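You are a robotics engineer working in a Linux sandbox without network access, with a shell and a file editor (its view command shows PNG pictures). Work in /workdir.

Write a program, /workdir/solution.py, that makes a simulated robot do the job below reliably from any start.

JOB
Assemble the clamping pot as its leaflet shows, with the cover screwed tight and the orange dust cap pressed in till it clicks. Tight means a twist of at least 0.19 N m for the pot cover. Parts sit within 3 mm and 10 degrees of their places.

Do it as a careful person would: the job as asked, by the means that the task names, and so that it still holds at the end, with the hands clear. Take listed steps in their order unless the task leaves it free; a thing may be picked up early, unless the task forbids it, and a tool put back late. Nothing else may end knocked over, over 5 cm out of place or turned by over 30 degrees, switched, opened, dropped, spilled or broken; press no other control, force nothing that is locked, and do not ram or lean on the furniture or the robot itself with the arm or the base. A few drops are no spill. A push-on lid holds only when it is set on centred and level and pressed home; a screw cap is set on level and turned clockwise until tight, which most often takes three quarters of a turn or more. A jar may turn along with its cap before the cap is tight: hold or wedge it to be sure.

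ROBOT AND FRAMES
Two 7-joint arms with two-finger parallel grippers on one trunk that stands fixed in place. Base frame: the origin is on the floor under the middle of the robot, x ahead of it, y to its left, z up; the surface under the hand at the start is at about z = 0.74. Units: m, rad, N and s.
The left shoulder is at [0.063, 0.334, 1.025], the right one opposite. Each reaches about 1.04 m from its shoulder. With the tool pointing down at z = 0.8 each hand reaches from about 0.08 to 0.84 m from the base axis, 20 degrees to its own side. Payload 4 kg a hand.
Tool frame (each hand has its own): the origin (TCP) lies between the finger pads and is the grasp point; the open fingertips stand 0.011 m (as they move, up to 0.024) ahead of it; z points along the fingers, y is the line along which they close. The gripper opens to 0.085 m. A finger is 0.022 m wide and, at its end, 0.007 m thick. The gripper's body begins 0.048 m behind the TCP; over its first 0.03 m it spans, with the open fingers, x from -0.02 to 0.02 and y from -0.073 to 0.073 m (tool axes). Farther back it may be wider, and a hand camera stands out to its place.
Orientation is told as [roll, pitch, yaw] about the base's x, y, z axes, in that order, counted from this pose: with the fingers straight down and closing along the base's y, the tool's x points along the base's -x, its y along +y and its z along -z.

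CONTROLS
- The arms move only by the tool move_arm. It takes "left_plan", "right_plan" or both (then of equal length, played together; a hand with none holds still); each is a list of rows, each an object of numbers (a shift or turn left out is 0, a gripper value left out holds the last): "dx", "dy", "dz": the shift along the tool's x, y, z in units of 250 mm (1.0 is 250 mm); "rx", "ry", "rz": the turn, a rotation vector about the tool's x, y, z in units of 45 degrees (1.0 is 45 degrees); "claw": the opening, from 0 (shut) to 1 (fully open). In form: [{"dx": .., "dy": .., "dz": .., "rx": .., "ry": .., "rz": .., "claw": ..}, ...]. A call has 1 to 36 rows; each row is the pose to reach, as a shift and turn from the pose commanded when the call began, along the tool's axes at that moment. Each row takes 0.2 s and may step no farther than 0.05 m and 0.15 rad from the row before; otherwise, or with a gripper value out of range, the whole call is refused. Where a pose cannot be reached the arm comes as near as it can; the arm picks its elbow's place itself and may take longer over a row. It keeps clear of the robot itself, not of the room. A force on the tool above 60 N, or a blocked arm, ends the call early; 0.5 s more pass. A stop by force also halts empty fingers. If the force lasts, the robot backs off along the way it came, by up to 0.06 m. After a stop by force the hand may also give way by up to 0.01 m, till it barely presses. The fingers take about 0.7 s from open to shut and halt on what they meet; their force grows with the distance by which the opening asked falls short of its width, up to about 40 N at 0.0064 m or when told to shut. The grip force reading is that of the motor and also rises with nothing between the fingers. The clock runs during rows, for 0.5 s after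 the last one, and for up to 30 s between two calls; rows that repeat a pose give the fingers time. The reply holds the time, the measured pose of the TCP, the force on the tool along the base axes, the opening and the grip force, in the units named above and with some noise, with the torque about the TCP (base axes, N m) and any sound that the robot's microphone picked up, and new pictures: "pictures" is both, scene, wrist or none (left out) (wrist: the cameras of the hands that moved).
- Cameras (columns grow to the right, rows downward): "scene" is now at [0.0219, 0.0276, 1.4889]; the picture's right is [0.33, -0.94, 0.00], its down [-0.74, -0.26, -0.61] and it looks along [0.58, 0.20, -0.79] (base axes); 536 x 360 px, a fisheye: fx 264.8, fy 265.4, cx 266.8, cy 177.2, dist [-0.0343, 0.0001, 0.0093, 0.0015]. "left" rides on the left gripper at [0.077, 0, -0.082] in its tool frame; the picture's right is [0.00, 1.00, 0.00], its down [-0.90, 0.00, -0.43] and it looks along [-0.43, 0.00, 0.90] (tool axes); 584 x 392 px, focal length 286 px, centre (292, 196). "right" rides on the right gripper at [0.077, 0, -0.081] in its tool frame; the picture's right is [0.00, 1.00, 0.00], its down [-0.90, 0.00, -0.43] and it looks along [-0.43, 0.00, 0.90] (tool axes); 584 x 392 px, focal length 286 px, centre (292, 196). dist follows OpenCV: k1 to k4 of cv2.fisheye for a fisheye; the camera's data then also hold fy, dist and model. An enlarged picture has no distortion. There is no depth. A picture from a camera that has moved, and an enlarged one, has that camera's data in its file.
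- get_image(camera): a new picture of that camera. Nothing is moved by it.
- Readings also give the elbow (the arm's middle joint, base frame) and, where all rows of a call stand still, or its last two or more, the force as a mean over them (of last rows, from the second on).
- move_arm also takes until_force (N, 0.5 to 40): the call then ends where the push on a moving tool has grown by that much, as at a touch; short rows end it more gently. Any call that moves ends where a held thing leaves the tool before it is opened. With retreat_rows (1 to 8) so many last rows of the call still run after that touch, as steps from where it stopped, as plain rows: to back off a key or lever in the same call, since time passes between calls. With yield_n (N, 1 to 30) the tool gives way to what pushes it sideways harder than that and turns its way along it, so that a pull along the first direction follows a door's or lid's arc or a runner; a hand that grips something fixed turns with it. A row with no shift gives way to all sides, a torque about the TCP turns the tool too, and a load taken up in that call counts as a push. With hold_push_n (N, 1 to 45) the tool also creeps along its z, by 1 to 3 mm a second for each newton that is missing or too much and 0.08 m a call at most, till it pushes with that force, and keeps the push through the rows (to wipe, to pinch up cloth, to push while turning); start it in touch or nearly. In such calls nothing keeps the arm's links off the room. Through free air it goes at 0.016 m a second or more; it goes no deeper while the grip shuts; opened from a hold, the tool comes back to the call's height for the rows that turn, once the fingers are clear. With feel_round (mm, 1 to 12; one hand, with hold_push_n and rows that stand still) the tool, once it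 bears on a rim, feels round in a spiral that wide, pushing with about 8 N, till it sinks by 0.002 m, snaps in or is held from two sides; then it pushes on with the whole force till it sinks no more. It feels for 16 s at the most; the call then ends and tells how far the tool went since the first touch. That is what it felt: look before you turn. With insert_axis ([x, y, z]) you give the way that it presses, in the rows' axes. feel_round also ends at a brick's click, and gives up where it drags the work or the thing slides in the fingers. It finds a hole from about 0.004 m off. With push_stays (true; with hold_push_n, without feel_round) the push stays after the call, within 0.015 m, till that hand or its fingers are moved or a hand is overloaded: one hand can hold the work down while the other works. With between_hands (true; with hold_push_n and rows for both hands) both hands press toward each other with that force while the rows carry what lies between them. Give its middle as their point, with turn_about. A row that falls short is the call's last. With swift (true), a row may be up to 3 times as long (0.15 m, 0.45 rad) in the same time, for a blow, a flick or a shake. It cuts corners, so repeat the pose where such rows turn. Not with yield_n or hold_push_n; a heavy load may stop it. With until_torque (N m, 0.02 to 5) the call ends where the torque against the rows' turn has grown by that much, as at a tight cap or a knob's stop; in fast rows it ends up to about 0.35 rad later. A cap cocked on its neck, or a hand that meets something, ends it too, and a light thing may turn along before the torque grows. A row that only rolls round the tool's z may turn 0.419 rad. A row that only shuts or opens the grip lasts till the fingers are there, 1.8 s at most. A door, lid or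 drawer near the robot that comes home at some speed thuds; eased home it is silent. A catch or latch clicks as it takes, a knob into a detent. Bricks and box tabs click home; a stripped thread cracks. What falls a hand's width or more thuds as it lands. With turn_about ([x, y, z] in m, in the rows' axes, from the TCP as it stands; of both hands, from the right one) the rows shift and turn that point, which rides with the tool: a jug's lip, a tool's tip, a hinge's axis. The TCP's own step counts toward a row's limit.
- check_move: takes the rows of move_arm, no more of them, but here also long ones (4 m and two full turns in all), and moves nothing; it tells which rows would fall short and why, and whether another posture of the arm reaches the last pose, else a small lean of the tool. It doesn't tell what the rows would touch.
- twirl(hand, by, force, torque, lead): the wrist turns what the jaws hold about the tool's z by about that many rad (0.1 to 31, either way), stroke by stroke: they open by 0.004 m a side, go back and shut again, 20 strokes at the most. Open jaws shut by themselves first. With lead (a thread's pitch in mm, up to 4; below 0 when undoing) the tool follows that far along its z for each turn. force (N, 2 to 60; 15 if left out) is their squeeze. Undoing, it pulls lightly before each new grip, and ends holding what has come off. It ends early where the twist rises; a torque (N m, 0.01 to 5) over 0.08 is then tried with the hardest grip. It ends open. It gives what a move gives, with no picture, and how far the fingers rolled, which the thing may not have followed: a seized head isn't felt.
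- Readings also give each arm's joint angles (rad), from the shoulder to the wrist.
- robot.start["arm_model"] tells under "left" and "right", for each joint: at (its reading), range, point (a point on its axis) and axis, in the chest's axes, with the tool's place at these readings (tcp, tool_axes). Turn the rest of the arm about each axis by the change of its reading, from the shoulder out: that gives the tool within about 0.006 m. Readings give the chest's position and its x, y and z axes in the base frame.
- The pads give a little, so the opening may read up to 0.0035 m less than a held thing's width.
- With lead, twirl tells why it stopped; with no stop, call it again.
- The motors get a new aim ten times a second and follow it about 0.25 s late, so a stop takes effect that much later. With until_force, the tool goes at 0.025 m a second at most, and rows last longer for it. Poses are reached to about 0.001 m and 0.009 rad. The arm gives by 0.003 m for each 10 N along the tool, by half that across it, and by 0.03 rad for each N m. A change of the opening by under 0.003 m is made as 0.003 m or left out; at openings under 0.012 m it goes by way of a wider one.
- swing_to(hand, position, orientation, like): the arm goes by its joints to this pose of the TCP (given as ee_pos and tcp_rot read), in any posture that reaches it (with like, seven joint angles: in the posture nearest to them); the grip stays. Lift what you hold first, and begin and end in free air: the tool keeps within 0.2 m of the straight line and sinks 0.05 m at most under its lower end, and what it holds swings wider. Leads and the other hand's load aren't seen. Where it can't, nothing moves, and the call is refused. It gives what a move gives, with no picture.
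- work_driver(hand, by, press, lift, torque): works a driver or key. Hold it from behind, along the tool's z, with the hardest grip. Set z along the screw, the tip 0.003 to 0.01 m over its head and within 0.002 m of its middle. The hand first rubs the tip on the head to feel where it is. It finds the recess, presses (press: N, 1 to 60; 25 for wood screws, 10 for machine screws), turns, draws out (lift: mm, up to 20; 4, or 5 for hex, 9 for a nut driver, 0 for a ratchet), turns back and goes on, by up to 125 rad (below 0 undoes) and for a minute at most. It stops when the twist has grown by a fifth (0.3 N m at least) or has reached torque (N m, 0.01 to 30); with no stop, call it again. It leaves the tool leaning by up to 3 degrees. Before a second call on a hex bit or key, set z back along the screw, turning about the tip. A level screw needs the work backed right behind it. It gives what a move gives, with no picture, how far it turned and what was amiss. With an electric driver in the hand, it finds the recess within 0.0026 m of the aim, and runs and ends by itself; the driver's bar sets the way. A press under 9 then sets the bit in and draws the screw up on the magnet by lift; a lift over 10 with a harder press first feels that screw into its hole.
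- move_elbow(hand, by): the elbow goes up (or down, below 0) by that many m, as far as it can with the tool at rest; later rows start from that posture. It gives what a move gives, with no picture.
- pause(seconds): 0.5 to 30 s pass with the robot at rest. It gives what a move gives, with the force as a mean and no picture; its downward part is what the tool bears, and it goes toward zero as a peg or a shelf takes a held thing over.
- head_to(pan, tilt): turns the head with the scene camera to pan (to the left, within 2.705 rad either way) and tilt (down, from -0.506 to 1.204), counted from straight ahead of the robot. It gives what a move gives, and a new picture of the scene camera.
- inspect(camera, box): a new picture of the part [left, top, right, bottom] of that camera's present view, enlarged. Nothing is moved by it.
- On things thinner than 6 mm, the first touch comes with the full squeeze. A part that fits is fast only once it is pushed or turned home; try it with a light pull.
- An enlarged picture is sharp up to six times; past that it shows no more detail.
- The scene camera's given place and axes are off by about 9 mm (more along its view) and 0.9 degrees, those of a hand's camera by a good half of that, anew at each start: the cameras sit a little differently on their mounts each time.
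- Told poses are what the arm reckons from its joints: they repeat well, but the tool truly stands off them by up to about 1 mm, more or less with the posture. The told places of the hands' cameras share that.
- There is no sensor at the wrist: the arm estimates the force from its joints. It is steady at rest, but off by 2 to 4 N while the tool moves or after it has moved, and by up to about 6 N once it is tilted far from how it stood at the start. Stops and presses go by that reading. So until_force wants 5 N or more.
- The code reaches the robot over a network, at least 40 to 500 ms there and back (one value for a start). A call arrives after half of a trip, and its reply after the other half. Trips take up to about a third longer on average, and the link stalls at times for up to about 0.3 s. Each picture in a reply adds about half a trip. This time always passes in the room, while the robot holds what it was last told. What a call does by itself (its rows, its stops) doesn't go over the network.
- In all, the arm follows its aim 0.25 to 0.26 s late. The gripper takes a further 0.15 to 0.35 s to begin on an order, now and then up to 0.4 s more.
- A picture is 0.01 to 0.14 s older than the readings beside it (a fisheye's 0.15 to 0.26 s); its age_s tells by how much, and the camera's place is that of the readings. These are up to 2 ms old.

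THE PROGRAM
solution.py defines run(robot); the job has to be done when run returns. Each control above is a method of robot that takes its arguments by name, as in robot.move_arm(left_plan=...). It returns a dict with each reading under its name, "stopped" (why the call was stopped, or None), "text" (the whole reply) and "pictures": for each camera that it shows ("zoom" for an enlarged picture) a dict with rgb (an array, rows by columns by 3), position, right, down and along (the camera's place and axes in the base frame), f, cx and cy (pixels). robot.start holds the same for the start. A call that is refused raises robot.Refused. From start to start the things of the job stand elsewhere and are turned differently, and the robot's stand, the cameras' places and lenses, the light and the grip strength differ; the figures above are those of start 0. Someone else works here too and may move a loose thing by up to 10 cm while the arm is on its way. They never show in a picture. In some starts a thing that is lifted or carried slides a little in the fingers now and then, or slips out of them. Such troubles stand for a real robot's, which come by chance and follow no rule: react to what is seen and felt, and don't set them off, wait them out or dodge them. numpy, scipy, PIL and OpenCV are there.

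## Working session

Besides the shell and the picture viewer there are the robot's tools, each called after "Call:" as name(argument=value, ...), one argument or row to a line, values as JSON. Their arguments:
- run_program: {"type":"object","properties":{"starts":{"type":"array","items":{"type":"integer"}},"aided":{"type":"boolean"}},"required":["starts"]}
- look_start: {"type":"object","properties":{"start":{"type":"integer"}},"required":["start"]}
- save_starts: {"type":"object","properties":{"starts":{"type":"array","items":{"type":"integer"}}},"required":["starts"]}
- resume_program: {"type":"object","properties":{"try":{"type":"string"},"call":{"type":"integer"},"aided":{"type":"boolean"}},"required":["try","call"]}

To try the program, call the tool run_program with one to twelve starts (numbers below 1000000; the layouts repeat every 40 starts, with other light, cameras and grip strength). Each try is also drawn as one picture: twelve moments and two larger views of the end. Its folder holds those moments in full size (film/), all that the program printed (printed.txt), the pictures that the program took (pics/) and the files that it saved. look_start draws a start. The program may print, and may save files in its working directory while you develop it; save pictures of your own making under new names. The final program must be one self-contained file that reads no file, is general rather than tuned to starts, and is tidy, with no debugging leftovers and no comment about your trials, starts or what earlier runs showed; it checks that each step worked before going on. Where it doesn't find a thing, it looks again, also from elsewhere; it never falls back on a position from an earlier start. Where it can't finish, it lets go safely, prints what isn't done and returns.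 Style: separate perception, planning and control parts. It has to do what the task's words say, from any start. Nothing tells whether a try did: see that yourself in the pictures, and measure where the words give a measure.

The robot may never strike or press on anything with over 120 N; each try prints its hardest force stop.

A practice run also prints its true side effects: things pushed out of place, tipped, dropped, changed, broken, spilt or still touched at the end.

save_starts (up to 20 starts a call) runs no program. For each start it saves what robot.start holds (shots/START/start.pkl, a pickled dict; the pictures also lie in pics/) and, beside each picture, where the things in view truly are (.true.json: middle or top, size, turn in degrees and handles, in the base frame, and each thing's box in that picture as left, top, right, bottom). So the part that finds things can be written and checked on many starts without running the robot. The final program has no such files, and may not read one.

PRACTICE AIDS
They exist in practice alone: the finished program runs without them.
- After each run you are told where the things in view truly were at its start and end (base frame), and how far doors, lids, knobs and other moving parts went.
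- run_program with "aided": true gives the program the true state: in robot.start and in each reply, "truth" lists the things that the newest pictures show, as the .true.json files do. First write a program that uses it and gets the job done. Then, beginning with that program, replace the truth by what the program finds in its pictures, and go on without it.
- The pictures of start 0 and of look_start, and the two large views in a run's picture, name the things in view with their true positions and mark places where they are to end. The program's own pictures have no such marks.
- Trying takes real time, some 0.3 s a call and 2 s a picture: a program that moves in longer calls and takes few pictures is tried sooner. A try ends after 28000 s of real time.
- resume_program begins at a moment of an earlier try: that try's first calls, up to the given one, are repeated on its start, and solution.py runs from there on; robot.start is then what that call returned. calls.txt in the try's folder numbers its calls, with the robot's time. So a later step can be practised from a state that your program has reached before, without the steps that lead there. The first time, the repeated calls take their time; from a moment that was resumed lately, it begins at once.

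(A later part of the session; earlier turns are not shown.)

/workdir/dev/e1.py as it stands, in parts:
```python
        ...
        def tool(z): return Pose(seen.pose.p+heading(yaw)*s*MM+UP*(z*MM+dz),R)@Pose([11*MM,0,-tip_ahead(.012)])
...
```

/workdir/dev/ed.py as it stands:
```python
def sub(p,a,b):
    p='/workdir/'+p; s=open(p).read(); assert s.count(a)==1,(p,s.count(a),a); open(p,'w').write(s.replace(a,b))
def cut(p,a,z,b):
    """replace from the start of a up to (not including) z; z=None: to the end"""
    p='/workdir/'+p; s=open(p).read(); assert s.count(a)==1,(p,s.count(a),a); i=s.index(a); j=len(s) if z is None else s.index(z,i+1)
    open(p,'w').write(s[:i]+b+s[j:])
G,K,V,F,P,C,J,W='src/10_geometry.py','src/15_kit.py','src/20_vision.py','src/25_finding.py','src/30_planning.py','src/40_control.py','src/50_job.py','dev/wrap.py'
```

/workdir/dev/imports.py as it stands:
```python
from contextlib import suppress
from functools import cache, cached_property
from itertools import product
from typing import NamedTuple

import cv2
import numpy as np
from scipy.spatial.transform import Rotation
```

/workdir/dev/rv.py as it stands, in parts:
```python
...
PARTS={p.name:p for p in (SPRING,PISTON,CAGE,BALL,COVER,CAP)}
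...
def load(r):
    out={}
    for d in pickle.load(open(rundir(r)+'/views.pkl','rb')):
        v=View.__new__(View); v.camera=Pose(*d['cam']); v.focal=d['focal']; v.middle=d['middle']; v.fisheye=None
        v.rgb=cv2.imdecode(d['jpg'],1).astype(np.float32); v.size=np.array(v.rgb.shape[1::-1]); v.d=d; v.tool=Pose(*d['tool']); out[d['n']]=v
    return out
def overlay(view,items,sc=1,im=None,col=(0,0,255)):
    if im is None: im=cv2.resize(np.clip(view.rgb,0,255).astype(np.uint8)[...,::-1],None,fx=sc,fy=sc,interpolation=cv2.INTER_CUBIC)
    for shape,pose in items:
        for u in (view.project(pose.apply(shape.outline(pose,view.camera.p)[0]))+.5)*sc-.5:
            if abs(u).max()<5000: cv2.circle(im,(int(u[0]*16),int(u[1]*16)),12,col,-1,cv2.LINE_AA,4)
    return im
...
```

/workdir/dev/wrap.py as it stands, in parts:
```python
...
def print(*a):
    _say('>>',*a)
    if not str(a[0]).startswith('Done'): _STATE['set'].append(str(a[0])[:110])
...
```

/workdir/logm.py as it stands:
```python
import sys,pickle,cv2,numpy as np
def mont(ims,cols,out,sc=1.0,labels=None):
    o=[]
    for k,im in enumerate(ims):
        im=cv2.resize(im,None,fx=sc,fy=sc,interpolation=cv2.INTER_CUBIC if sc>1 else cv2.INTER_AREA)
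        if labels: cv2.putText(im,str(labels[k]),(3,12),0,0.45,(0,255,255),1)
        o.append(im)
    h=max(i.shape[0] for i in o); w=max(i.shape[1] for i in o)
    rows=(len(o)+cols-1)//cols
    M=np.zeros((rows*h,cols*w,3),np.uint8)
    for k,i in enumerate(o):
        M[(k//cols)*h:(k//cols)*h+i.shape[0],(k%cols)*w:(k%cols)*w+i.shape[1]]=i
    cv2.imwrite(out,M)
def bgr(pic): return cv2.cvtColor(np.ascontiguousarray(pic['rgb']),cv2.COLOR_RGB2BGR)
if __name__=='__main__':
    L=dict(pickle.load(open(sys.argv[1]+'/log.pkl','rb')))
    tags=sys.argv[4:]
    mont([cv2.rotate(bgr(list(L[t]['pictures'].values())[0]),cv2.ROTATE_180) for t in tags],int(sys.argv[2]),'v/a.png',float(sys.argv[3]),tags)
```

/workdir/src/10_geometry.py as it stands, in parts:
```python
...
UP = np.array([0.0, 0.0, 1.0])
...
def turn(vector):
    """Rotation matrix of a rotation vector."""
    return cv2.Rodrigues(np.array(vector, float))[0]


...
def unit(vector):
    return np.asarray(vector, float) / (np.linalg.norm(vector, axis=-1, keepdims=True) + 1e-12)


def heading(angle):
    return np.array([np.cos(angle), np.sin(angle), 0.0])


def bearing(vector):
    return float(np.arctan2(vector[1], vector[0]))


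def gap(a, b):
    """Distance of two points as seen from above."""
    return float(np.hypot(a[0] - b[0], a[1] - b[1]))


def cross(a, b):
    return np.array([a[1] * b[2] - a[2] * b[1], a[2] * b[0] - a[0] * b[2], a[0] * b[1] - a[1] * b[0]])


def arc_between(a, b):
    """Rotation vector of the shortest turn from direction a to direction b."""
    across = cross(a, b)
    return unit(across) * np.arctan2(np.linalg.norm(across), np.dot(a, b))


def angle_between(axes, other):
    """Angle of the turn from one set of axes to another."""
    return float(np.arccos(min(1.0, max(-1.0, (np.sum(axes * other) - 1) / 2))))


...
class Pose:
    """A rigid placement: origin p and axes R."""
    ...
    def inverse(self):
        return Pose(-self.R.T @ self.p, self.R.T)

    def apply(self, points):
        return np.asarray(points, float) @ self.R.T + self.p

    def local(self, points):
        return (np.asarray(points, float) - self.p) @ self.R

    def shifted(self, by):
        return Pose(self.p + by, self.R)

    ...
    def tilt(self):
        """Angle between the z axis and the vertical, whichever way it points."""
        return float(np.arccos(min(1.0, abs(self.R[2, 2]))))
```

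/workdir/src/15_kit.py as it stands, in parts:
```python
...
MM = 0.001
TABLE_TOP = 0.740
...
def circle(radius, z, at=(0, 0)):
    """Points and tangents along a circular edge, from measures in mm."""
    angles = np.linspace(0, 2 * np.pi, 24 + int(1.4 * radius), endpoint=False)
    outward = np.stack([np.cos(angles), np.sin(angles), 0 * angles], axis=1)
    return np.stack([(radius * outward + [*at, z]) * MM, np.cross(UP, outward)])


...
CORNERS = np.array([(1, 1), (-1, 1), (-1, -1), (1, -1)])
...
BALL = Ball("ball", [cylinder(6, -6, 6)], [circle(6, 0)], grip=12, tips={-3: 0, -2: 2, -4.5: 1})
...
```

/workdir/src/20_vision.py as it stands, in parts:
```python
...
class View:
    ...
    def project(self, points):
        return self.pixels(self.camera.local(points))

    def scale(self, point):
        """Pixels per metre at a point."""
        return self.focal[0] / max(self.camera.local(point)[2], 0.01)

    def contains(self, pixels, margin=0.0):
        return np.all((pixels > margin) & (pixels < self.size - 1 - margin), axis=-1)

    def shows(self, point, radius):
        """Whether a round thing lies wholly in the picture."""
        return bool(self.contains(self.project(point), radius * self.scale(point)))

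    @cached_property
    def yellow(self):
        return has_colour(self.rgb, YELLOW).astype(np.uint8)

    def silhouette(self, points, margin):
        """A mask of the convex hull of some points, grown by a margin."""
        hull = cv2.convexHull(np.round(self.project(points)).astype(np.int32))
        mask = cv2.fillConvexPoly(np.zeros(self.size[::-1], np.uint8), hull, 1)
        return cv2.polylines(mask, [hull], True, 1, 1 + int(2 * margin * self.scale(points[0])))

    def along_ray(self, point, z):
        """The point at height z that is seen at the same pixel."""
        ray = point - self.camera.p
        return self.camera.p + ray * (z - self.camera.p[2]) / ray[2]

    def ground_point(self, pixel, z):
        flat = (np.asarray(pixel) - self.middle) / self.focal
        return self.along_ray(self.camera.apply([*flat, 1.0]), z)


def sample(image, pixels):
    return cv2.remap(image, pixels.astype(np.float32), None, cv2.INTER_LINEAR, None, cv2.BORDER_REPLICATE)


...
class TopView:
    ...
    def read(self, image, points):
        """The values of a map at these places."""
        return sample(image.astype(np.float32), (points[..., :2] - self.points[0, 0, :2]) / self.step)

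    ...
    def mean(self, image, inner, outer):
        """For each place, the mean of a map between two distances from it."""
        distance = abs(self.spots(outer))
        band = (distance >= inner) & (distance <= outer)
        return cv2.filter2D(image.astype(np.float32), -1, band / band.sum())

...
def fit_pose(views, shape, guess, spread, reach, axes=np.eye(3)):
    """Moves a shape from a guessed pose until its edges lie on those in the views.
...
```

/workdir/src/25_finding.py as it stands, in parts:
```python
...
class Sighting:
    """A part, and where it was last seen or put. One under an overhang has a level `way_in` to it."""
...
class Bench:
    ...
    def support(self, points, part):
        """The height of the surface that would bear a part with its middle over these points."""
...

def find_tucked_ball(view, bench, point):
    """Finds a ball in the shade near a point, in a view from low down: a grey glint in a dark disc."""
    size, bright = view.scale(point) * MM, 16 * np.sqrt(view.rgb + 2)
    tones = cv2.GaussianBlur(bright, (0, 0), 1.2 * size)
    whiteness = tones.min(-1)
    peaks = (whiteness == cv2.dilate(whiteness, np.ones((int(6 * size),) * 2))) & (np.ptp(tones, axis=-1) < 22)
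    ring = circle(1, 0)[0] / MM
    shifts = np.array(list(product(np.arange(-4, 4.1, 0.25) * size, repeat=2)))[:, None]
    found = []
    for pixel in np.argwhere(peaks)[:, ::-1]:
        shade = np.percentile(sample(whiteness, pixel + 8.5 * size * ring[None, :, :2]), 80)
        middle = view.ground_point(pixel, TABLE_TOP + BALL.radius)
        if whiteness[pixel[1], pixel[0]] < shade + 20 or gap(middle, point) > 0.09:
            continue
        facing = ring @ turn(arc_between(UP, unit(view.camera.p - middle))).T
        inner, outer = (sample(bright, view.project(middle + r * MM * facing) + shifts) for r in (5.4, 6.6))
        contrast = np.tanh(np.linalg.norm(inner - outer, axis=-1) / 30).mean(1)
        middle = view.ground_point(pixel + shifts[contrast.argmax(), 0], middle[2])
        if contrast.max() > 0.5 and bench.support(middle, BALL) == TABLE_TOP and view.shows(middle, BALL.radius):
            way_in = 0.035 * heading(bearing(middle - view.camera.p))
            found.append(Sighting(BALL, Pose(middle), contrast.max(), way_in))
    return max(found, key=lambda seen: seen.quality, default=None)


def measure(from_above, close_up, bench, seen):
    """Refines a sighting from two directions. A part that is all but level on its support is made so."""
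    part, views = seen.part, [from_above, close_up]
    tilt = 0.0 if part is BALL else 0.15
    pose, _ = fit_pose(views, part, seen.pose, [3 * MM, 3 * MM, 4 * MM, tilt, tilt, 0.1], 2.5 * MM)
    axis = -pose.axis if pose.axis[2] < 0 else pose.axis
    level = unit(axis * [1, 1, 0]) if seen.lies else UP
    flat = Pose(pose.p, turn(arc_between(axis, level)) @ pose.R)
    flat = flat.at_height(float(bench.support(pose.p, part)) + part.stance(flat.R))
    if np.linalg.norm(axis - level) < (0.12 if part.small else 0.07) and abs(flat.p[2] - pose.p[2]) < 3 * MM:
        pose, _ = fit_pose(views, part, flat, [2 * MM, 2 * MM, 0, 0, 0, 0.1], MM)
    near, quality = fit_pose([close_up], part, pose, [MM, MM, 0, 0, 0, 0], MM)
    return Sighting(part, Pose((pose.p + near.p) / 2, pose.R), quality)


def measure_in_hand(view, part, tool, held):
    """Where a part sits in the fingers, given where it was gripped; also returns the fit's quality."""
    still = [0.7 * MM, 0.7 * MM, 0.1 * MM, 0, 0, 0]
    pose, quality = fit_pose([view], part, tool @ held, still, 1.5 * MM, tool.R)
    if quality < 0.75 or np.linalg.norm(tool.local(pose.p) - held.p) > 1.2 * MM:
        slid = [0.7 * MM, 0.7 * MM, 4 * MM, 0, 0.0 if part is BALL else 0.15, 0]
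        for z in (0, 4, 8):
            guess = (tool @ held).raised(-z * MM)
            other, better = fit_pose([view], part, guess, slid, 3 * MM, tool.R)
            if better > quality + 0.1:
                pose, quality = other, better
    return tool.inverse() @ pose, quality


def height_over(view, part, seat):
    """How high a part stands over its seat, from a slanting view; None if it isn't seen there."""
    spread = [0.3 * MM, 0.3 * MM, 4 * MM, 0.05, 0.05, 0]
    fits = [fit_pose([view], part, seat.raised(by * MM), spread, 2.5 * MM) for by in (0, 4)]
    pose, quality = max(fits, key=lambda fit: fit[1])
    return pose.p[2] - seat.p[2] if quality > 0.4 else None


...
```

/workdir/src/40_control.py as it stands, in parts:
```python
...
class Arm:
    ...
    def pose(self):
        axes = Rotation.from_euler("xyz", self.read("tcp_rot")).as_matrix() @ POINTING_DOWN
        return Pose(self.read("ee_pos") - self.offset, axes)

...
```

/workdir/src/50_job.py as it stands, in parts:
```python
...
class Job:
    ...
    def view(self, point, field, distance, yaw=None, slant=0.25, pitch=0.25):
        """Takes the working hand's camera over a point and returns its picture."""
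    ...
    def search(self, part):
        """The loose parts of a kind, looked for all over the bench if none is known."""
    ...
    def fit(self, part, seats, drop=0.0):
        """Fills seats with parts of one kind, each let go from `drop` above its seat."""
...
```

```bash
cd /workdir; cat > dev/inh.py <<'EOF'
import re,sys,glob,numpy as np,collections
S=collections.defaultdict(list)
for f in sorted(sum([glob.glob('runs/%03d_*/log.txt'%int(a)) for a in sys.argv[1:]],[])):
    part=None
    for l in open(f):
        m=re.search(r'MOVE (\w+)',l)
        if m: part=m[1]
        m=re.search(r'#(\d+) +inhand d (\[.*?\]) rot (\S+) q(\S+) ERR(\[.*?\]) tilt(\d+) TRUEd(\[.*?\])',l)
        if m:
            d,e,t=eval(m[2]),eval(m[5]),eval(m[7]); S[part].append((np.hypot(*e[:2]),abs(e[2]),float(m[4])))
            if np.linalg.norm(e)>2 or np.linalg.norm(t)>2.2 or float(m[3])>3 or (part not in('ball','spring') and int(m[6])>2) or float(m[4])<.4: print(f[5:-8],m[1],part,'d',d,'rot',m[3],'q',m[4],'err',e,'tilt',m[6],'true',t)
for p,a in S.items(): a=np.array(a); print(p,len(a),np.round(np.percentile(a[:,0],[50,95]),1),np.round(np.percentile(a[:,1],[50,95]),1),np.round(np.percentile(a[:,2],[5,50]),2))
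EOF
python dev/inh.py 14 15 22 27
```

```text
014_start0 99 spring d [0.1, 0.3, 2.0] rot 2.7 q 0.37 err [1.6, 1.3, -2.1] tilt 1 true [1.8, 1.3, -0.1]
014_start0 101 spring d [0.5, 0.5, 0.0] rot 0.0 q 0.74 err [1.3, 0.8, -2.2] tilt 3 true [1.7, 1.4, -2.1]
014_start2 216 ball d [0.0, 0.4, 0.0] rot 0.0 q 0.39 err [-0.4, 0.9, -0.1] tilt 10 true [0.7, 1.1, -0.0]
014_start3 340 dust d [0.1, 0.2, 3.9] rot 3.3 q 0.24 err [47.6, -106.1, -71.1] tilt 0 true [-47.1, -106.5, -66.4]
014_start6 97 spring d [0.1, 0.0, 1.5] rot 2.0 q 0.74 err [-0.5, -0.5, -2.1] tilt 3 true [0.8, -0.1, -0.6]
015_start13 99 spring d [0.1, -0.9, 1.9] rot 0.0 q 0.83 err [-0.4, -1.3, -1.9] tilt 1 true [1.3, -1.4, 0.0]
015_start13 145 spring d [-0.1, 0.5, -1.7] rot 0.1 q 0.57 err [1.2, -1.2, 1.4] tilt 1 true [-0.4, 1.8, 0.0]
015_start15 291 cage d [0.5, 0.0, 5.6] rot 1.3 q 0.91 err [0.1, -0.3, -0.3] tilt 1 true [0.3, -0.2, 5.3]
015_start16 164 spring d [-0.0, 0.1, -1.5] rot 1.4 q 0.51 err [7.4, 2.0, 0.9] tilt 22 true [-6.2, -0.6, 3.0]
015_start16 166 spring d [0.1, -0.1, 0.0] rot 0.0 q 0.43 err [7.2, 2.8, 1.0] tilt 24 true [-6.0, -0.1, 4.9]
015_start16 211 spring d [-0.1, -0.2, 0.8] rot 4.8 q 0.83 err [0.1, 0.2, -0.3] tilt 1 true [-0.4, -0.4, 0.7]
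015_start16 346 ball d [-0.2, 0.0, -2.2] rot 0.0 q 0.48 err [-0.5, -0.2, -0.5] tilt 3 true [0.3, 0.2, -2.7]
015_start5 49 spring d [0.1, -0.8, 2.2] rot 1.8 q 0.74 err [-0.3, -0.8, -2.2] tilt 2 true [0.9, -1.2, 0.0]
015_start5 51 spring d [0.1, -0.2, 0.0] rot 0.0 q 0.77 err [-0.1, -0.5, -2.2] tilt 3 true [0.6, -0.5, -2.2]
015_start5 100 spring d [0.1, -0.8, 2.2] rot 0.5 q 0.89 err [-0.2, -1.4, -2.1] tilt 3 true [1.3, -1.5, 0.1]
015_start8 49 spring d [0.2, -1.0, 1.4] rot 0.4 q 0.89 err [-0.6, -0.8, -2.1] tilt 2 true [1.2, -1.2, -0.7]
015_start8 51 spring d [-0.0, 0.2, -0.0] rot 0.0 q 0.97 err [-0.5, -1.0, -1.9] tilt 1 true [1.0, -0.3, -1.9]
015_start8 116 spring d [0.1, -0.2, 1.8] rot 0.9 q 0.20 err [0.7, -2.3, -2.0] tilt 1 true [1.4, -2.2, -0.2]
022_start11 49 spring d [0.1, -0.6, 1.5] rot 1.1 q 0.94 err [-1.2, -1.2, -2.0] tilt 1 true [1.8, -0.7, -0.5]
022_start11 51 spring d [-0.1, 0.0, -0.0] rot 0.0 q 1.00 err [-1.0, -0.6, -2.0] tilt 2 true [1.0, 0.3, -2.0]
022_start12 126 spring d [-0.2, -0.5, -0.7] rot 4.2 q 0.71 err [0.3, -0.9, 0.3] tilt 2 true [-1.0, -1.0, -0.4]
022_start12 220 ball d [0.1, -0.2, 1.2] rot 0.0 q 0.39 err [-0.6, -1.0, -0.7] tilt 5 true [0.4, -1.3, 0.5]
022_start14 49 spring d [0.1, -0.1, 2.2] rot 1.1 q 0.89 err [-1.9, -1.3, -1.9] tilt 0 true [2.4, 0.1, 0.3]
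022_start14 51 spring d [0.0, -0.2, -0.0] rot 0.0 q 0.89 err [-1.8, -0.9, -2.1] tilt 1 true [1.9, 0.3, -2.1]
022_start14 77 spring d [0.0, -0.3, 0.0] rot 0.0 q 0.34 err [-0.4, -1.5, -0.0] tilt 1 true [-0.6, -1.7, 0.0]
022_start14 133 spring d [-0.1, -0.6, -1.0] rot 3.4 q 0.51 err [0.2, -0.5, 0.7] tilt 0 true [-0.6, -0.9, -0.3]
022_start19 49 spring d [0.1, -0.4, 0.0] rot 0.0 q 0.40 err [-0.1, -1.9, -1.2] tilt 3 true [1.4, -1.8, -1.2]
022_start19 105 spring d [0.2, 0.4, 0.0] rot 0.0 q 0.31 err [0.9, -0.8, -0.4] tilt 4 true [0.1, 1.6, -0.4]
022_start19 134 spring d [-0.0, 0.4, -0.6] rot 3.1 q 0.69 err [0.4, -1.1, 0.4] tilt 2 true [-1.0, -0.2, -0.2]
027_start12 76 spring d [-0.1, -0.8, -2.7] rot 3.4 q 0.97 err [1.2, -1.5, 2.3] tilt 1 true [-2.1, -1.1, -0.4]
027_start12 78 spring d [0.2, -0.4, 0.0] rot 0.0 q 0.94 err [1.8, -1.3, 2.7] tilt 3 true [-2.1, -0.2, 2.5]
027_start12 129 spring d [-0.2, -0.3, -0.0] rot 0.0 q 0.26 err [0.5, -1.3, 0.1] tilt 0 true [-1.4, -1.0, 0.1]
027_start12 221 ball d [0.1, 0.1, 8.8] rot 0.0 q 0.45 err [0.5, -1.4, -8.9] tilt 7 true [-0.7, -1.3, -0.1]
027_start12 223 ball d [-0.1, 0.1, 9.4] rot 0.0 q 0.55 err [-0.3, -2.1, -18.6] tilt 7 true [0.0, -2.1, -9.3]
027_start12 225 ball d [-0.0, 0.1, 8.5] rot 0.0 q 0.44 err [-0.2, -1.9, -27.3] tilt 7 true [-0.2, -1.7, -18.8]
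027_start9 301 ball d [-0.6, 0.5, 4.8] rot 0.0 q 0.50 err [-2.9, 1.1, -5.6] tilt 58 true [3.3, 0.4, -0.2]
027_start9 303 ball d [-0.1, 0.2, -0.0] rot 0.0 q 0.48 err [-2.4, 1.0, -5.2] tilt 59 true [3.3, 0.2, -4.7]
spring 139 [0.5 1.9] [0.4 2.1] [0.43 0.86]
piston 24 [0.4 1.1] [0.3 0.7] [0.84 0.95]
cage 27 [0.7 1. ] [0.3 0.6] [0.87 0.97]
ball 72 [0.7 1.8] [0.4 5.4] [0.44 0.5 ]
cover 19 [0.5 0.9] [0.2 0.7] [0.75 0.8 ]
dust 21 [0.5 1. ] [0.3 0.8] [0.52 0.74]
```

```bash
cd /workdir; python - <<'EOF'
import sys; sys.path.insert(0,'/workdir/dev')
from rv import *
ims=[];lab=[]
for r,ns in (('27_12',(221,283,303)),('27_9',(301,324)),('14_2',(216,)),('15_16',(346,164,166)),('15_8',(116,49)),('27_12',(76,129)),('22_14',(49,77)),('22_19',(105,))):
    V=load(r)
    for n in ns:
        v=V[n]; name,p,R=v.d['held']; part=PARTS[name]; pose=v.tool@Pose(p,R)
        im=overlay(v,[(part,pose)],1); u=v.project(pose.p); S=.019*v.scale(pose.p)
        ims.append(cv2.resize(cv2.getRectSubPix(im,(int(2*S),)*2,tuple(map(float,u))),(300,300))); lab.append(r+' %d'%n)
mont(ims,4,'/workdir/v/a.png',1.0,lab)
EOF
```

```text
(no output)
```

View /workdir/v/a.png

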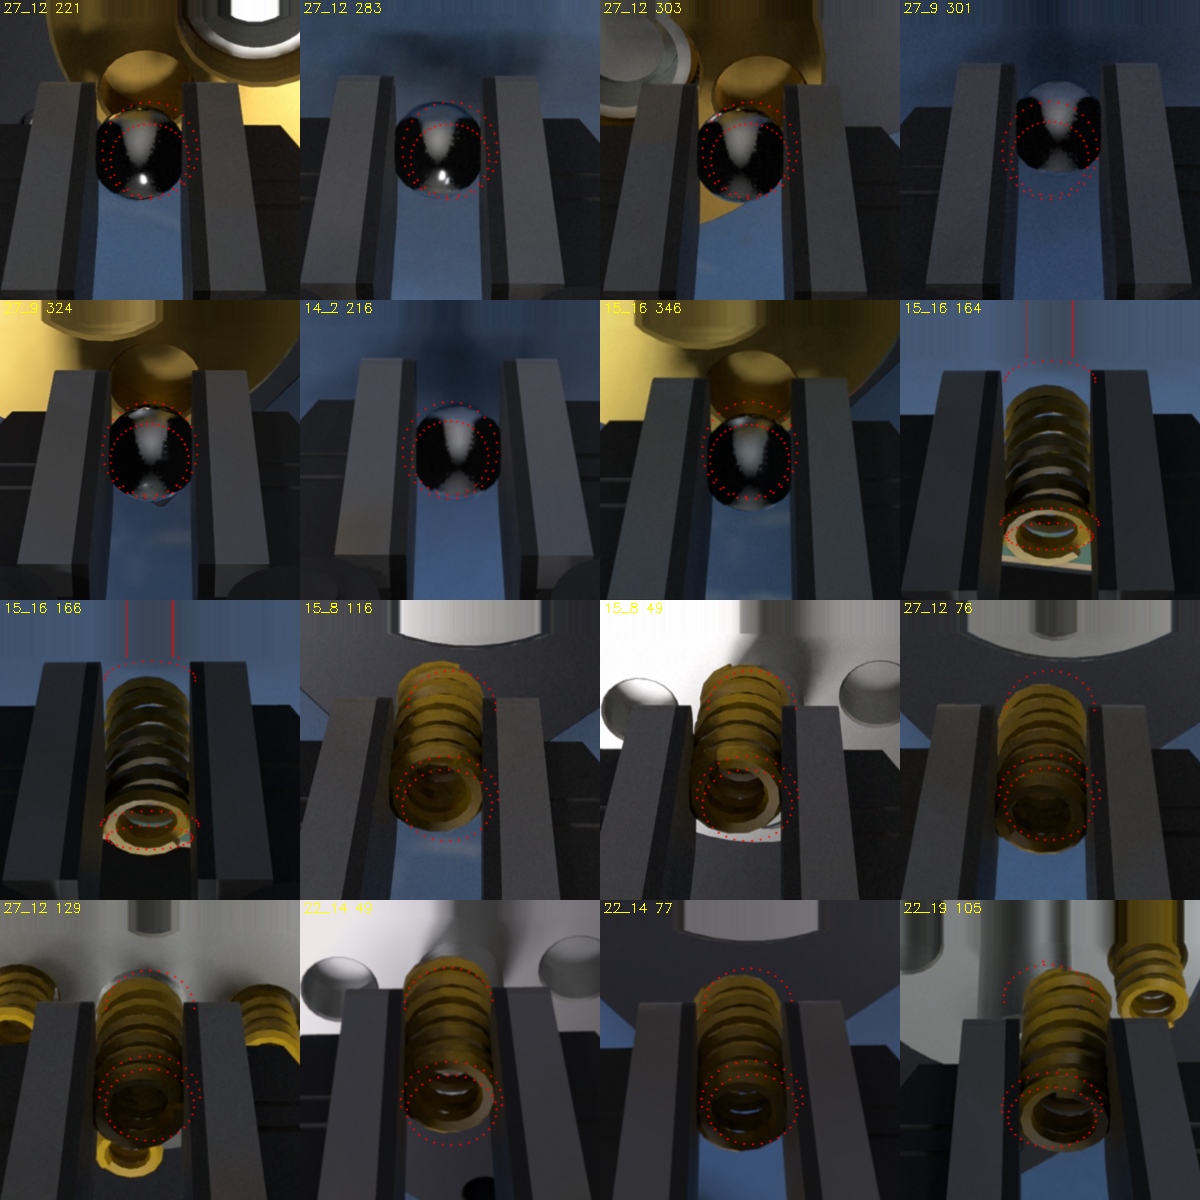

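```bash
cd /workdir; cat > /tmp/p7.py <<'EOF'
import sys; sys.path.insert(0,'/workdir/dev')
from ed import *
sub(V,'''    @cached_property
    def yellow''','''    @cached_property
    def bright(self):
        """The picture with its dark tones spread out."""
        return 16 * np.sqrt(self.rgb + 2)

    @cached_property
    def yellow''')
cut(F,'def find_tucked_ball','def measure(from_above','''def centre_ball(view, middle, along, across):
    """Shifts a ball by up to two vectors, either way, to where its contour shows best; returns place and contrast."""
    steps = np.linspace(-1, 1, 33)
    places = np.array([middle + a * along + b * across for a, b in product(steps, steps)])
    facing = circle(1, 0)[0] @ turn(arc_between(UP, unit(view.camera.p - middle))).T
    inner, outer = (sample(view.bright, view.project(places[:, None] + radius * facing)) for radius in (5.4, 6.5))
    contrast = np.tanh(np.linalg.norm(inner - outer, axis=-1) / 30).mean(1)
    return places[contrast.argmax()], float(contrast.max())


def find_tucked_ball(view, bench, point):
    """Finds a ball in the shade near a point, in a view from low down: a grey glint in a dark disc."""
    size = view.scale(point) * MM
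    tones = cv2.GaussianBlur(view.bright, (0, 0), 1.2 * size)
    whiteness = tones.min(-1)
    peaks = (whiteness == cv2.dilate(whiteness, np.ones((int(6 * size),) * 2))) & (np.ptp(tones, axis=-1) < 22)
    ring, found = circle(8.5, 0)[:1, :, :2] / MM * size, []
    for row, column in np.argwhere(peaks):
        glint = whiteness[row, column] - np.percentile(sample(whiteness, ring + [column, row]), 80)
        middle = view.ground_point([column, row], TABLE_TOP + BALL.radius)
        if glint > 20 and gap(middle, point) < 0.09:
            ahead = heading(bearing(middle - view.camera.p))
            middle, contrast = centre_ball(view, middle, 10 * MM * ahead, 4 * MM * cross(UP, ahead))
            if contrast > 0.55 and bench.support(middle, BALL) == TABLE_TOP and view.shows(middle, BALL.radius):
                found.append(Sighting(BALL, Pose(middle), contrast, way_in=0.035 * ahead))
    return max(found, key=lambda seen: seen.quality, default=None)


''')
cut(F,'def measure_in_hand','def height_over','''def measure_in_hand(view, part, tool, held):
    """Where a part sits in the fingers, given where it was gripped; also returns the fit's quality."""
    if part is BALL:
        middle, contrast = centre_ball(view, tool.apply(held.p), 5 * MM * tool.R[:, 0], 2.5 * MM * tool.R[:, 1])
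        return Pose(tool.local(middle), held.R), contrast

    def best_fit(shifts, spread, reach):
        fits = [fit_pose([view], part, tool @ held.shifted(shift * MM), spread, reach, tool.R) for shift in shifts]
        return max(fits, key=lambda fit: fit[1] - 20 * np.linalg.norm(tool.local(fit[0].p) - held.p))

    sideways = np.c_[np.vstack([[0, 0], CORNERS]) * 1.2, np.zeros(5)]
    pose, quality = best_fit(sideways, [0.7 * MM, 0.7 * MM, 0.1 * MM, 0, 0, 0], 1.5 * MM)
    if quality < 0.75 or abs(tool.local(pose.p) - held.p)[0] > 2 * MM:
        downward = np.outer([0, 4, 8], -UP @ tool.R)
        slid, better = best_fit(downward, [0.7 * MM, 1.2 * MM, 4 * MM, 0, 0.15, 0], 3 * MM)
        if better > quality + 0.15:
            pose, quality = slid, better
    return tool.inverse() @ pose, quality


''')
EOF
python /tmp/p7.py; cat > dev/t_hand.py <<'EOF'
import sys,re,collections; sys.path.insert(0,'/workdir/dev')
from rv import *
S=collections.defaultdict(list); ims=[];lab=[]
for d in sorted(sum([glob.glob('runs/%03d_*'%int(a)) for a in sys.argv[1:]],[])):
    V=load(d); T={int(m[1]):np.array(eval(m[2])) for m in re.finditer(r'#(\d+) +inhand.*TRUEd(\[.*?\])',open(d+'/log.txt').read())}
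    last=-9
    for n,t in T.items():
        first=n-last>2; last=n
        if not first: continue
        v=V[n]; name,p,R=v.d['held']; part=PARTS[name]; h,q=measure_in_hand(v,part,v.tool,Pose(p,R)); e=(h.p-p)*1000-t
        S[name].append([*abs(e),q]); S[d[5:]+v.d['side'][0]].append(t[1]) if part.small else 0
        if np.linalg.norm(e)>2.1 or q<.5:
            print(d[5:],n,name,'d',np.round((h.p-p)*1000,1),'true',t,'q%.2f'%q,'rot%.0f'%np.degrees(angle_between(h.R,R)))
            pose=v.tool@h; im=overlay(v,[(part,pose)],1); u=v.project(pose.p); s=(part.radius+.012)*v.scale(pose.p)
            ims.append(cv2.resize(cv2.getRectSubPix(im,(int(2*s),)*2,tuple(map(float,u))),(260,260))); lab.append(d[6:].replace('start','')+' %d'%n)
for k,a in S.items():
    if k in PARTS: print(k,len(a),np.round(np.percentile(a,[5,50,95],axis=0),2).tolist())
print({k:(round(np.mean(a),1),round(np.std(a),1)) for k,a in S.items() if k not in PARTS and len(a)>2})
mont(ims[:20],5,'/workdir/v/a.png',1.0,lab)
EOF
time python dev/t_hand.py 14 15 22 27 | sed 's/np.float64//g'
```

```text
014_start3 340 dust cap d [ 0.   0.1 -0. ] true [ -47.1 -106.5  -66.4] q0.18 rot0
015_start16 164 spring d [-1.3  0.9 -0. ] true [-6.2 -0.6  3. ] q0.34 rot0
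015_start16 346 ball d [-1.9  0.   0. ] true [ 0.3  0.2 -2.7] q0.94 rot0
022_start14 49 spring d [-0.2 -0.1  2.6] true [2.4 0.1 0.3] q0.91 rot2
022_start14 298 dust cap d [ 0.8 -1.1  0. ] true [ 0.2 -1.8  0.7] q0.49 rot0
022_start19 105 spring d [-1.1  1.6  0. ] true [ 0.1  1.6 -0.4] q0.46 rot0
spring 115 [[0.02, 0.04, 0.0, 0.6], [0.27, 0.24, 0.3, 0.89], [0.81, 0.77, 1.14, 0.97]]
piston 24 [[0.04, 0.04, 0.03, 0.87], [0.27, 0.25, 0.32, 0.95], [0.77, 0.67, 0.69, 0.98]]
cage 23 [[0.05, 0.07, 0.04, 0.88], [0.36, 0.44, 0.26, 0.97], [0.89, 0.75, 0.61, 0.99]]
ball 68 [[0.04, 0.06, 0.03, 0.88], [0.44, 0.33, 0.35, 0.95], [1.2, 0.75, 0.9, 0.98]]
cover 19 [[0.05, 0.02, 0.05, 0.76], [0.26, 0.36, 0.25, 0.8], [0.77, 0.67, 0.74, 0.83]]
dust cap 20 [[0.06, 0.03, 0.08, 0.48], [0.34, 0.27, 0.3, 0.76], [2.97, 5.97, 4.06, 0.82]]
{'014_start0l': ((0.4), (0.8)), '014_start1r': ((-0.3), (0.2)), '014_start2r': ((0.4), (0.5)), '014_start3r': ((-0.4), (0.4)), '014_start4l': ((0.5), (0.4)), '014_start6l': ((-0.5), (0.4)), '015_start13l': ((-0.5), (1.0)), '015_start15l': ((-0.2), (0.5)), '015_start15r': ((0.0), (0.3)), '015_start16r': ((0.2), (0.3)), '015_start16l': ((0.1), (0.9)), '015_start5l': ((-0.8), (0.6)), '015_start7r': ((0.1), (0.6)), '015_start8l': ((-0.6), (1.0)), '022_start10r': ((0.1), (0.4)), '022_start11l': ((-0.6), (0.2)), '022_start12l': ((-1.2), (0.4)), '022_start14l': ((-1.2), (0.6)), '022_start17l': ((0.2), (0.9)), '022_start17r': ((-0.2), (0.3)), '022_start18l': ((-0.4), (0.4)), '022_start19l': ((-0.4), (1.0)), '022_start7r': ((-0.1), (0.3)), '022_start9r': ((0.3), (0.2)), '027_start12l': ((-1.1), (0.3)), '027_start7r': ((0.0), (0.5)), '027_start7l': ((-0.3), (0.3)), '027_start9r': ((0.2), (0.2))}
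real	0m26.548s
user	0m25.903s
sys	0m0.559s
```

View /workdir/v/a.png

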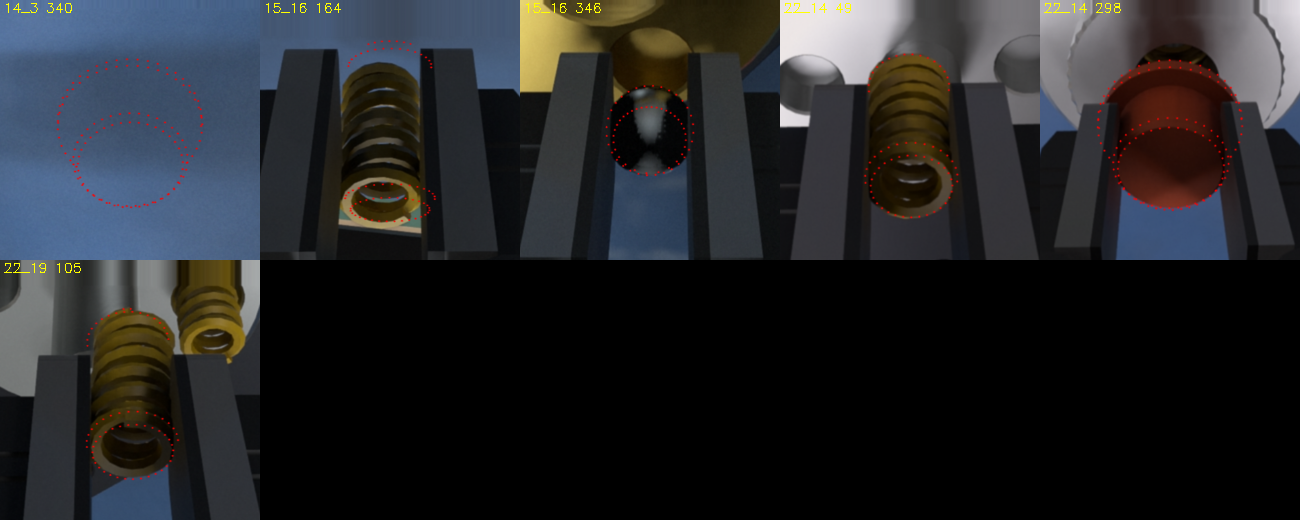

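```bash
cd /workdir; cat > /tmp/p8.py <<'EOF'
import sys; sys.path.insert(0,'/workdir/dev')
from ed import *
cut(F,'    def best_fit(','def height_over','''    def best_fit(guesses, spread, reach):
        fits = [fit_pose([view], part, guess, spread, reach, tool.R) for guess in guesses]
        return max(fits, key=lambda fit: fit[1] - 20 * np.linalg.norm(fit[0].p - gripped.p))

    beside = [gripped.shifted(tool.R[:, :2] @ corner * 1.2 * MM) for corner in CORNERS]
    pose, quality = best_fit([gripped] + beside, [0.7 * MM, 0.7 * MM, 0.1 * MM, 0, 0, 0], 1.5 * MM)
    if quality < 0.75:
        sunk = [Pose(gripped.p - UP * depth * MM, turn(tilt * tool.R[:, 1]) @ gripped.R)
                for depth, tilt in product((0, 4, 8), (0, 0.3, -0.3))]
        slid, better = best_fit(sunk, [1.2 * MM, 1.2 * MM, 4 * MM, 0, 0.15, 0], 3 * MM)
        if better > quality + 0.2:
            pose, quality = slid, better
    return tool.inverse() @ pose, quality


''')
sub(F,'''    if part is BALL:
        middle, contrast = centre_ball(view, tool.apply(held.p), 5''','''    gripped = tool @ held
    if part is BALL:
        middle, contrast = centre_ball(view, gripped.p, 5''')
EOF
python /tmp/p8.py; python dev/t_hand.py 14 15 22 27 | sed 's/np.float64//g' | head -n -1; grep -B8 -A12 "#164 " runs/015_start16/log.txt | cut -c1-160; grep -B6 "#346 " runs/015_start16/log.txt | cut -c1-160; grep -c feel_round runs/0{14,15,22,27}*/calls.txt | grep -v ":0"
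```

```text
014_start3 340 dust cap d [ 0.   0.1 -0. ] true [ -47.1 -106.5  -66.4] q0.18 rot0
015_start16 164 spring d [-1.3  0.9 -0. ] true [-6.2 -0.6  3. ] q0.34 rot0
015_start16 346 ball d [-1.9  0.   0. ] true [ 0.3  0.2 -2.7] q0.94 rot0
022_start14 49 spring d [-0.4 -0.1  3. ] true [2.4 0.1 0.3] q0.91 rot2
022_start14 298 dust cap d [ 0.8 -1.1  0. ] true [ 0.2 -1.8  0.7] q0.49 rot0
022_start19 105 spring d [-1.1  1.6  0. ] true [ 0.1  1.6 -0.4] q0.46 rot0
spring 115 [[0.02, 0.04, 0.0, 0.62], [0.26, 0.24, 0.3, 0.89], [0.81, 0.77, 1.1, 0.97]]
piston 24 [[0.04, 0.04, 0.03, 0.87], [0.27, 0.25, 0.32, 0.95], [0.77, 0.67, 0.69, 0.98]]
cage 23 [[0.04, 0.07, 0.04, 0.88], [0.36, 0.44, 0.26, 0.97], [0.89, 0.75, 0.61, 0.99]]
ball 68 [[0.04, 0.06, 0.03, 0.88], [0.44, 0.33, 0.35, 0.95], [1.2, 0.75, 0.9, 0.98]]
cover 19 [[0.05, 0.02, 0.05, 0.76], [0.26, 0.36, 0.25, 0.8], [0.77, 0.67, 0.74, 0.83]]
dust cap 20 [[0.06, 0.03, 0.08, 0.48], [0.34, 0.27, 0.3, 0.76], [2.97, 5.97, 4.06, 0.82]]
 273.7 #148   feel False dz 2.4 dxy [0.4, -0.2] F [-2.0, 0.0, 5.0]
 274.8 #149   fingers 18.0 -> 17.7
 282.4 #152   see spr[-89.8,159.1,5.9]t90 q0.6 bal[-31.8,200.1,6] q0.6 bal[-68.8,226.2,6] q0.7
 289.5 #154   measure spring [-90.2, 160.0, 6.0] t90 y-19 d [-0.3, 0.9, 0.1] q0.83 ERR[-0.2, 0.0, -0.0] tilt90
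 289.5 #154 MOVE spring left aside merit -1.8 open 22 pick [-97.0, 140.4, 23.5] t60 y71 place [-73.5, 166.2, 31.8] t30 y21
 297.9 #160   feel False dz -0.2 dxy [0.5, 0.0] F [0.0, 1.0, -1.0]
 299.4 #161   fingers 0.0 -> 12.0
 300.8 #162   feel False dz 0.2 dxy [0.3, -0.1] F [-1.0, 1.0, -1.0]
 305.7 #164   inhand d [-0.0, 0.1, -1.5] rot 1.4 q0.51 ERR[7.4, 2.0, 0.9] tilt22 TRUEd[-6.2, -0.6, 3.0]
 307.6 #166   inhand d [0.1, -0.1, 0.0] rot 0.0 q0.43 ERR[7.2, 2.8, 1.0] tilt24 TRUEd[-6.0, -0.1, 4.9]
 314.9 #171   feel True dz 4.6 dxy [0.4, -0.2] F [-3.0, 1.0, 1.0]
 316.3 #172   fingers 18.0 -> 17.7
 325.4 #175 park left [-0.5, 0.15, 0.27, 1.78, -0.04, 1.23, 0.07]
 330.2 #177   see spr[-85.6,161.4,5.9]t90 q0.6
 334.1 #179   measure spring [-86.5, 161.5, 6.0] t90 y-70 d [-0.9, 0.0, 0.0] q0.94 ERR[-0.5, 0.5, -0.0] tilt90
 334.1 #179 MOVE spring right aside merit -0.4 open 22 pick [-86.5, 161.5, 27.5] t0 y20 place [-89.9, 160.1, 27.5] t0 y-50
 340.6 #184   home [0.1, -0.3, 0.5] 0.003
 342.7 #185   feel False dz 0.1 dxy [0.3, 0.1] F [1.0, 2.0, 1.0]
 344.5 #186   fingers 0.0 -> 11.7
 345.8 #187   feel False dz 0.5 dxy [-0.2, -0.1] F [2.0, 4.0, -1.0]
 349.2 #189   inhand d [-0.0, 0.2, 1.1] rot 1.8 q0.91 ERR[0.2, 0.7, -1.0] tilt90 TRUEd[0.4, 0.8, 0.1]
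 599.5 #336   measure ball [-68.9, 226.0, 6.0] t0 y2 d [0.1, -0.1, -0.0] q0.88 ERR[0.1, 0.0, -0.0] tilt0
 599.5 #336 MOVE ball right final merit -1.0 open 22 pick [-68.9, 226.0, 27.5] t0 y40 place [-9.8, -17.1, 82.5] t0 y40
 605.9 #341   home [0.3, 0.3, -0.7] 0.006
 607.9 #342   feel False dz 0.3 dxy [0.1, 0.1] F [-0.0, 3.0, 0.0]
 609.5 #343   fingers 0.0 -> 12.0
 610.8 #344   feel False dz 0.3 dxy [-0.1, 0.0] F [-0.0, 3.0, -0.0]
 614.6 #346   inhand d [-0.2, 0.0, -2.2] rot 0.0 q0.48 ERR[-0.5, -0.2, -0.5] tilt3 TRUEd[0.3, 0.2, -2.7]
```

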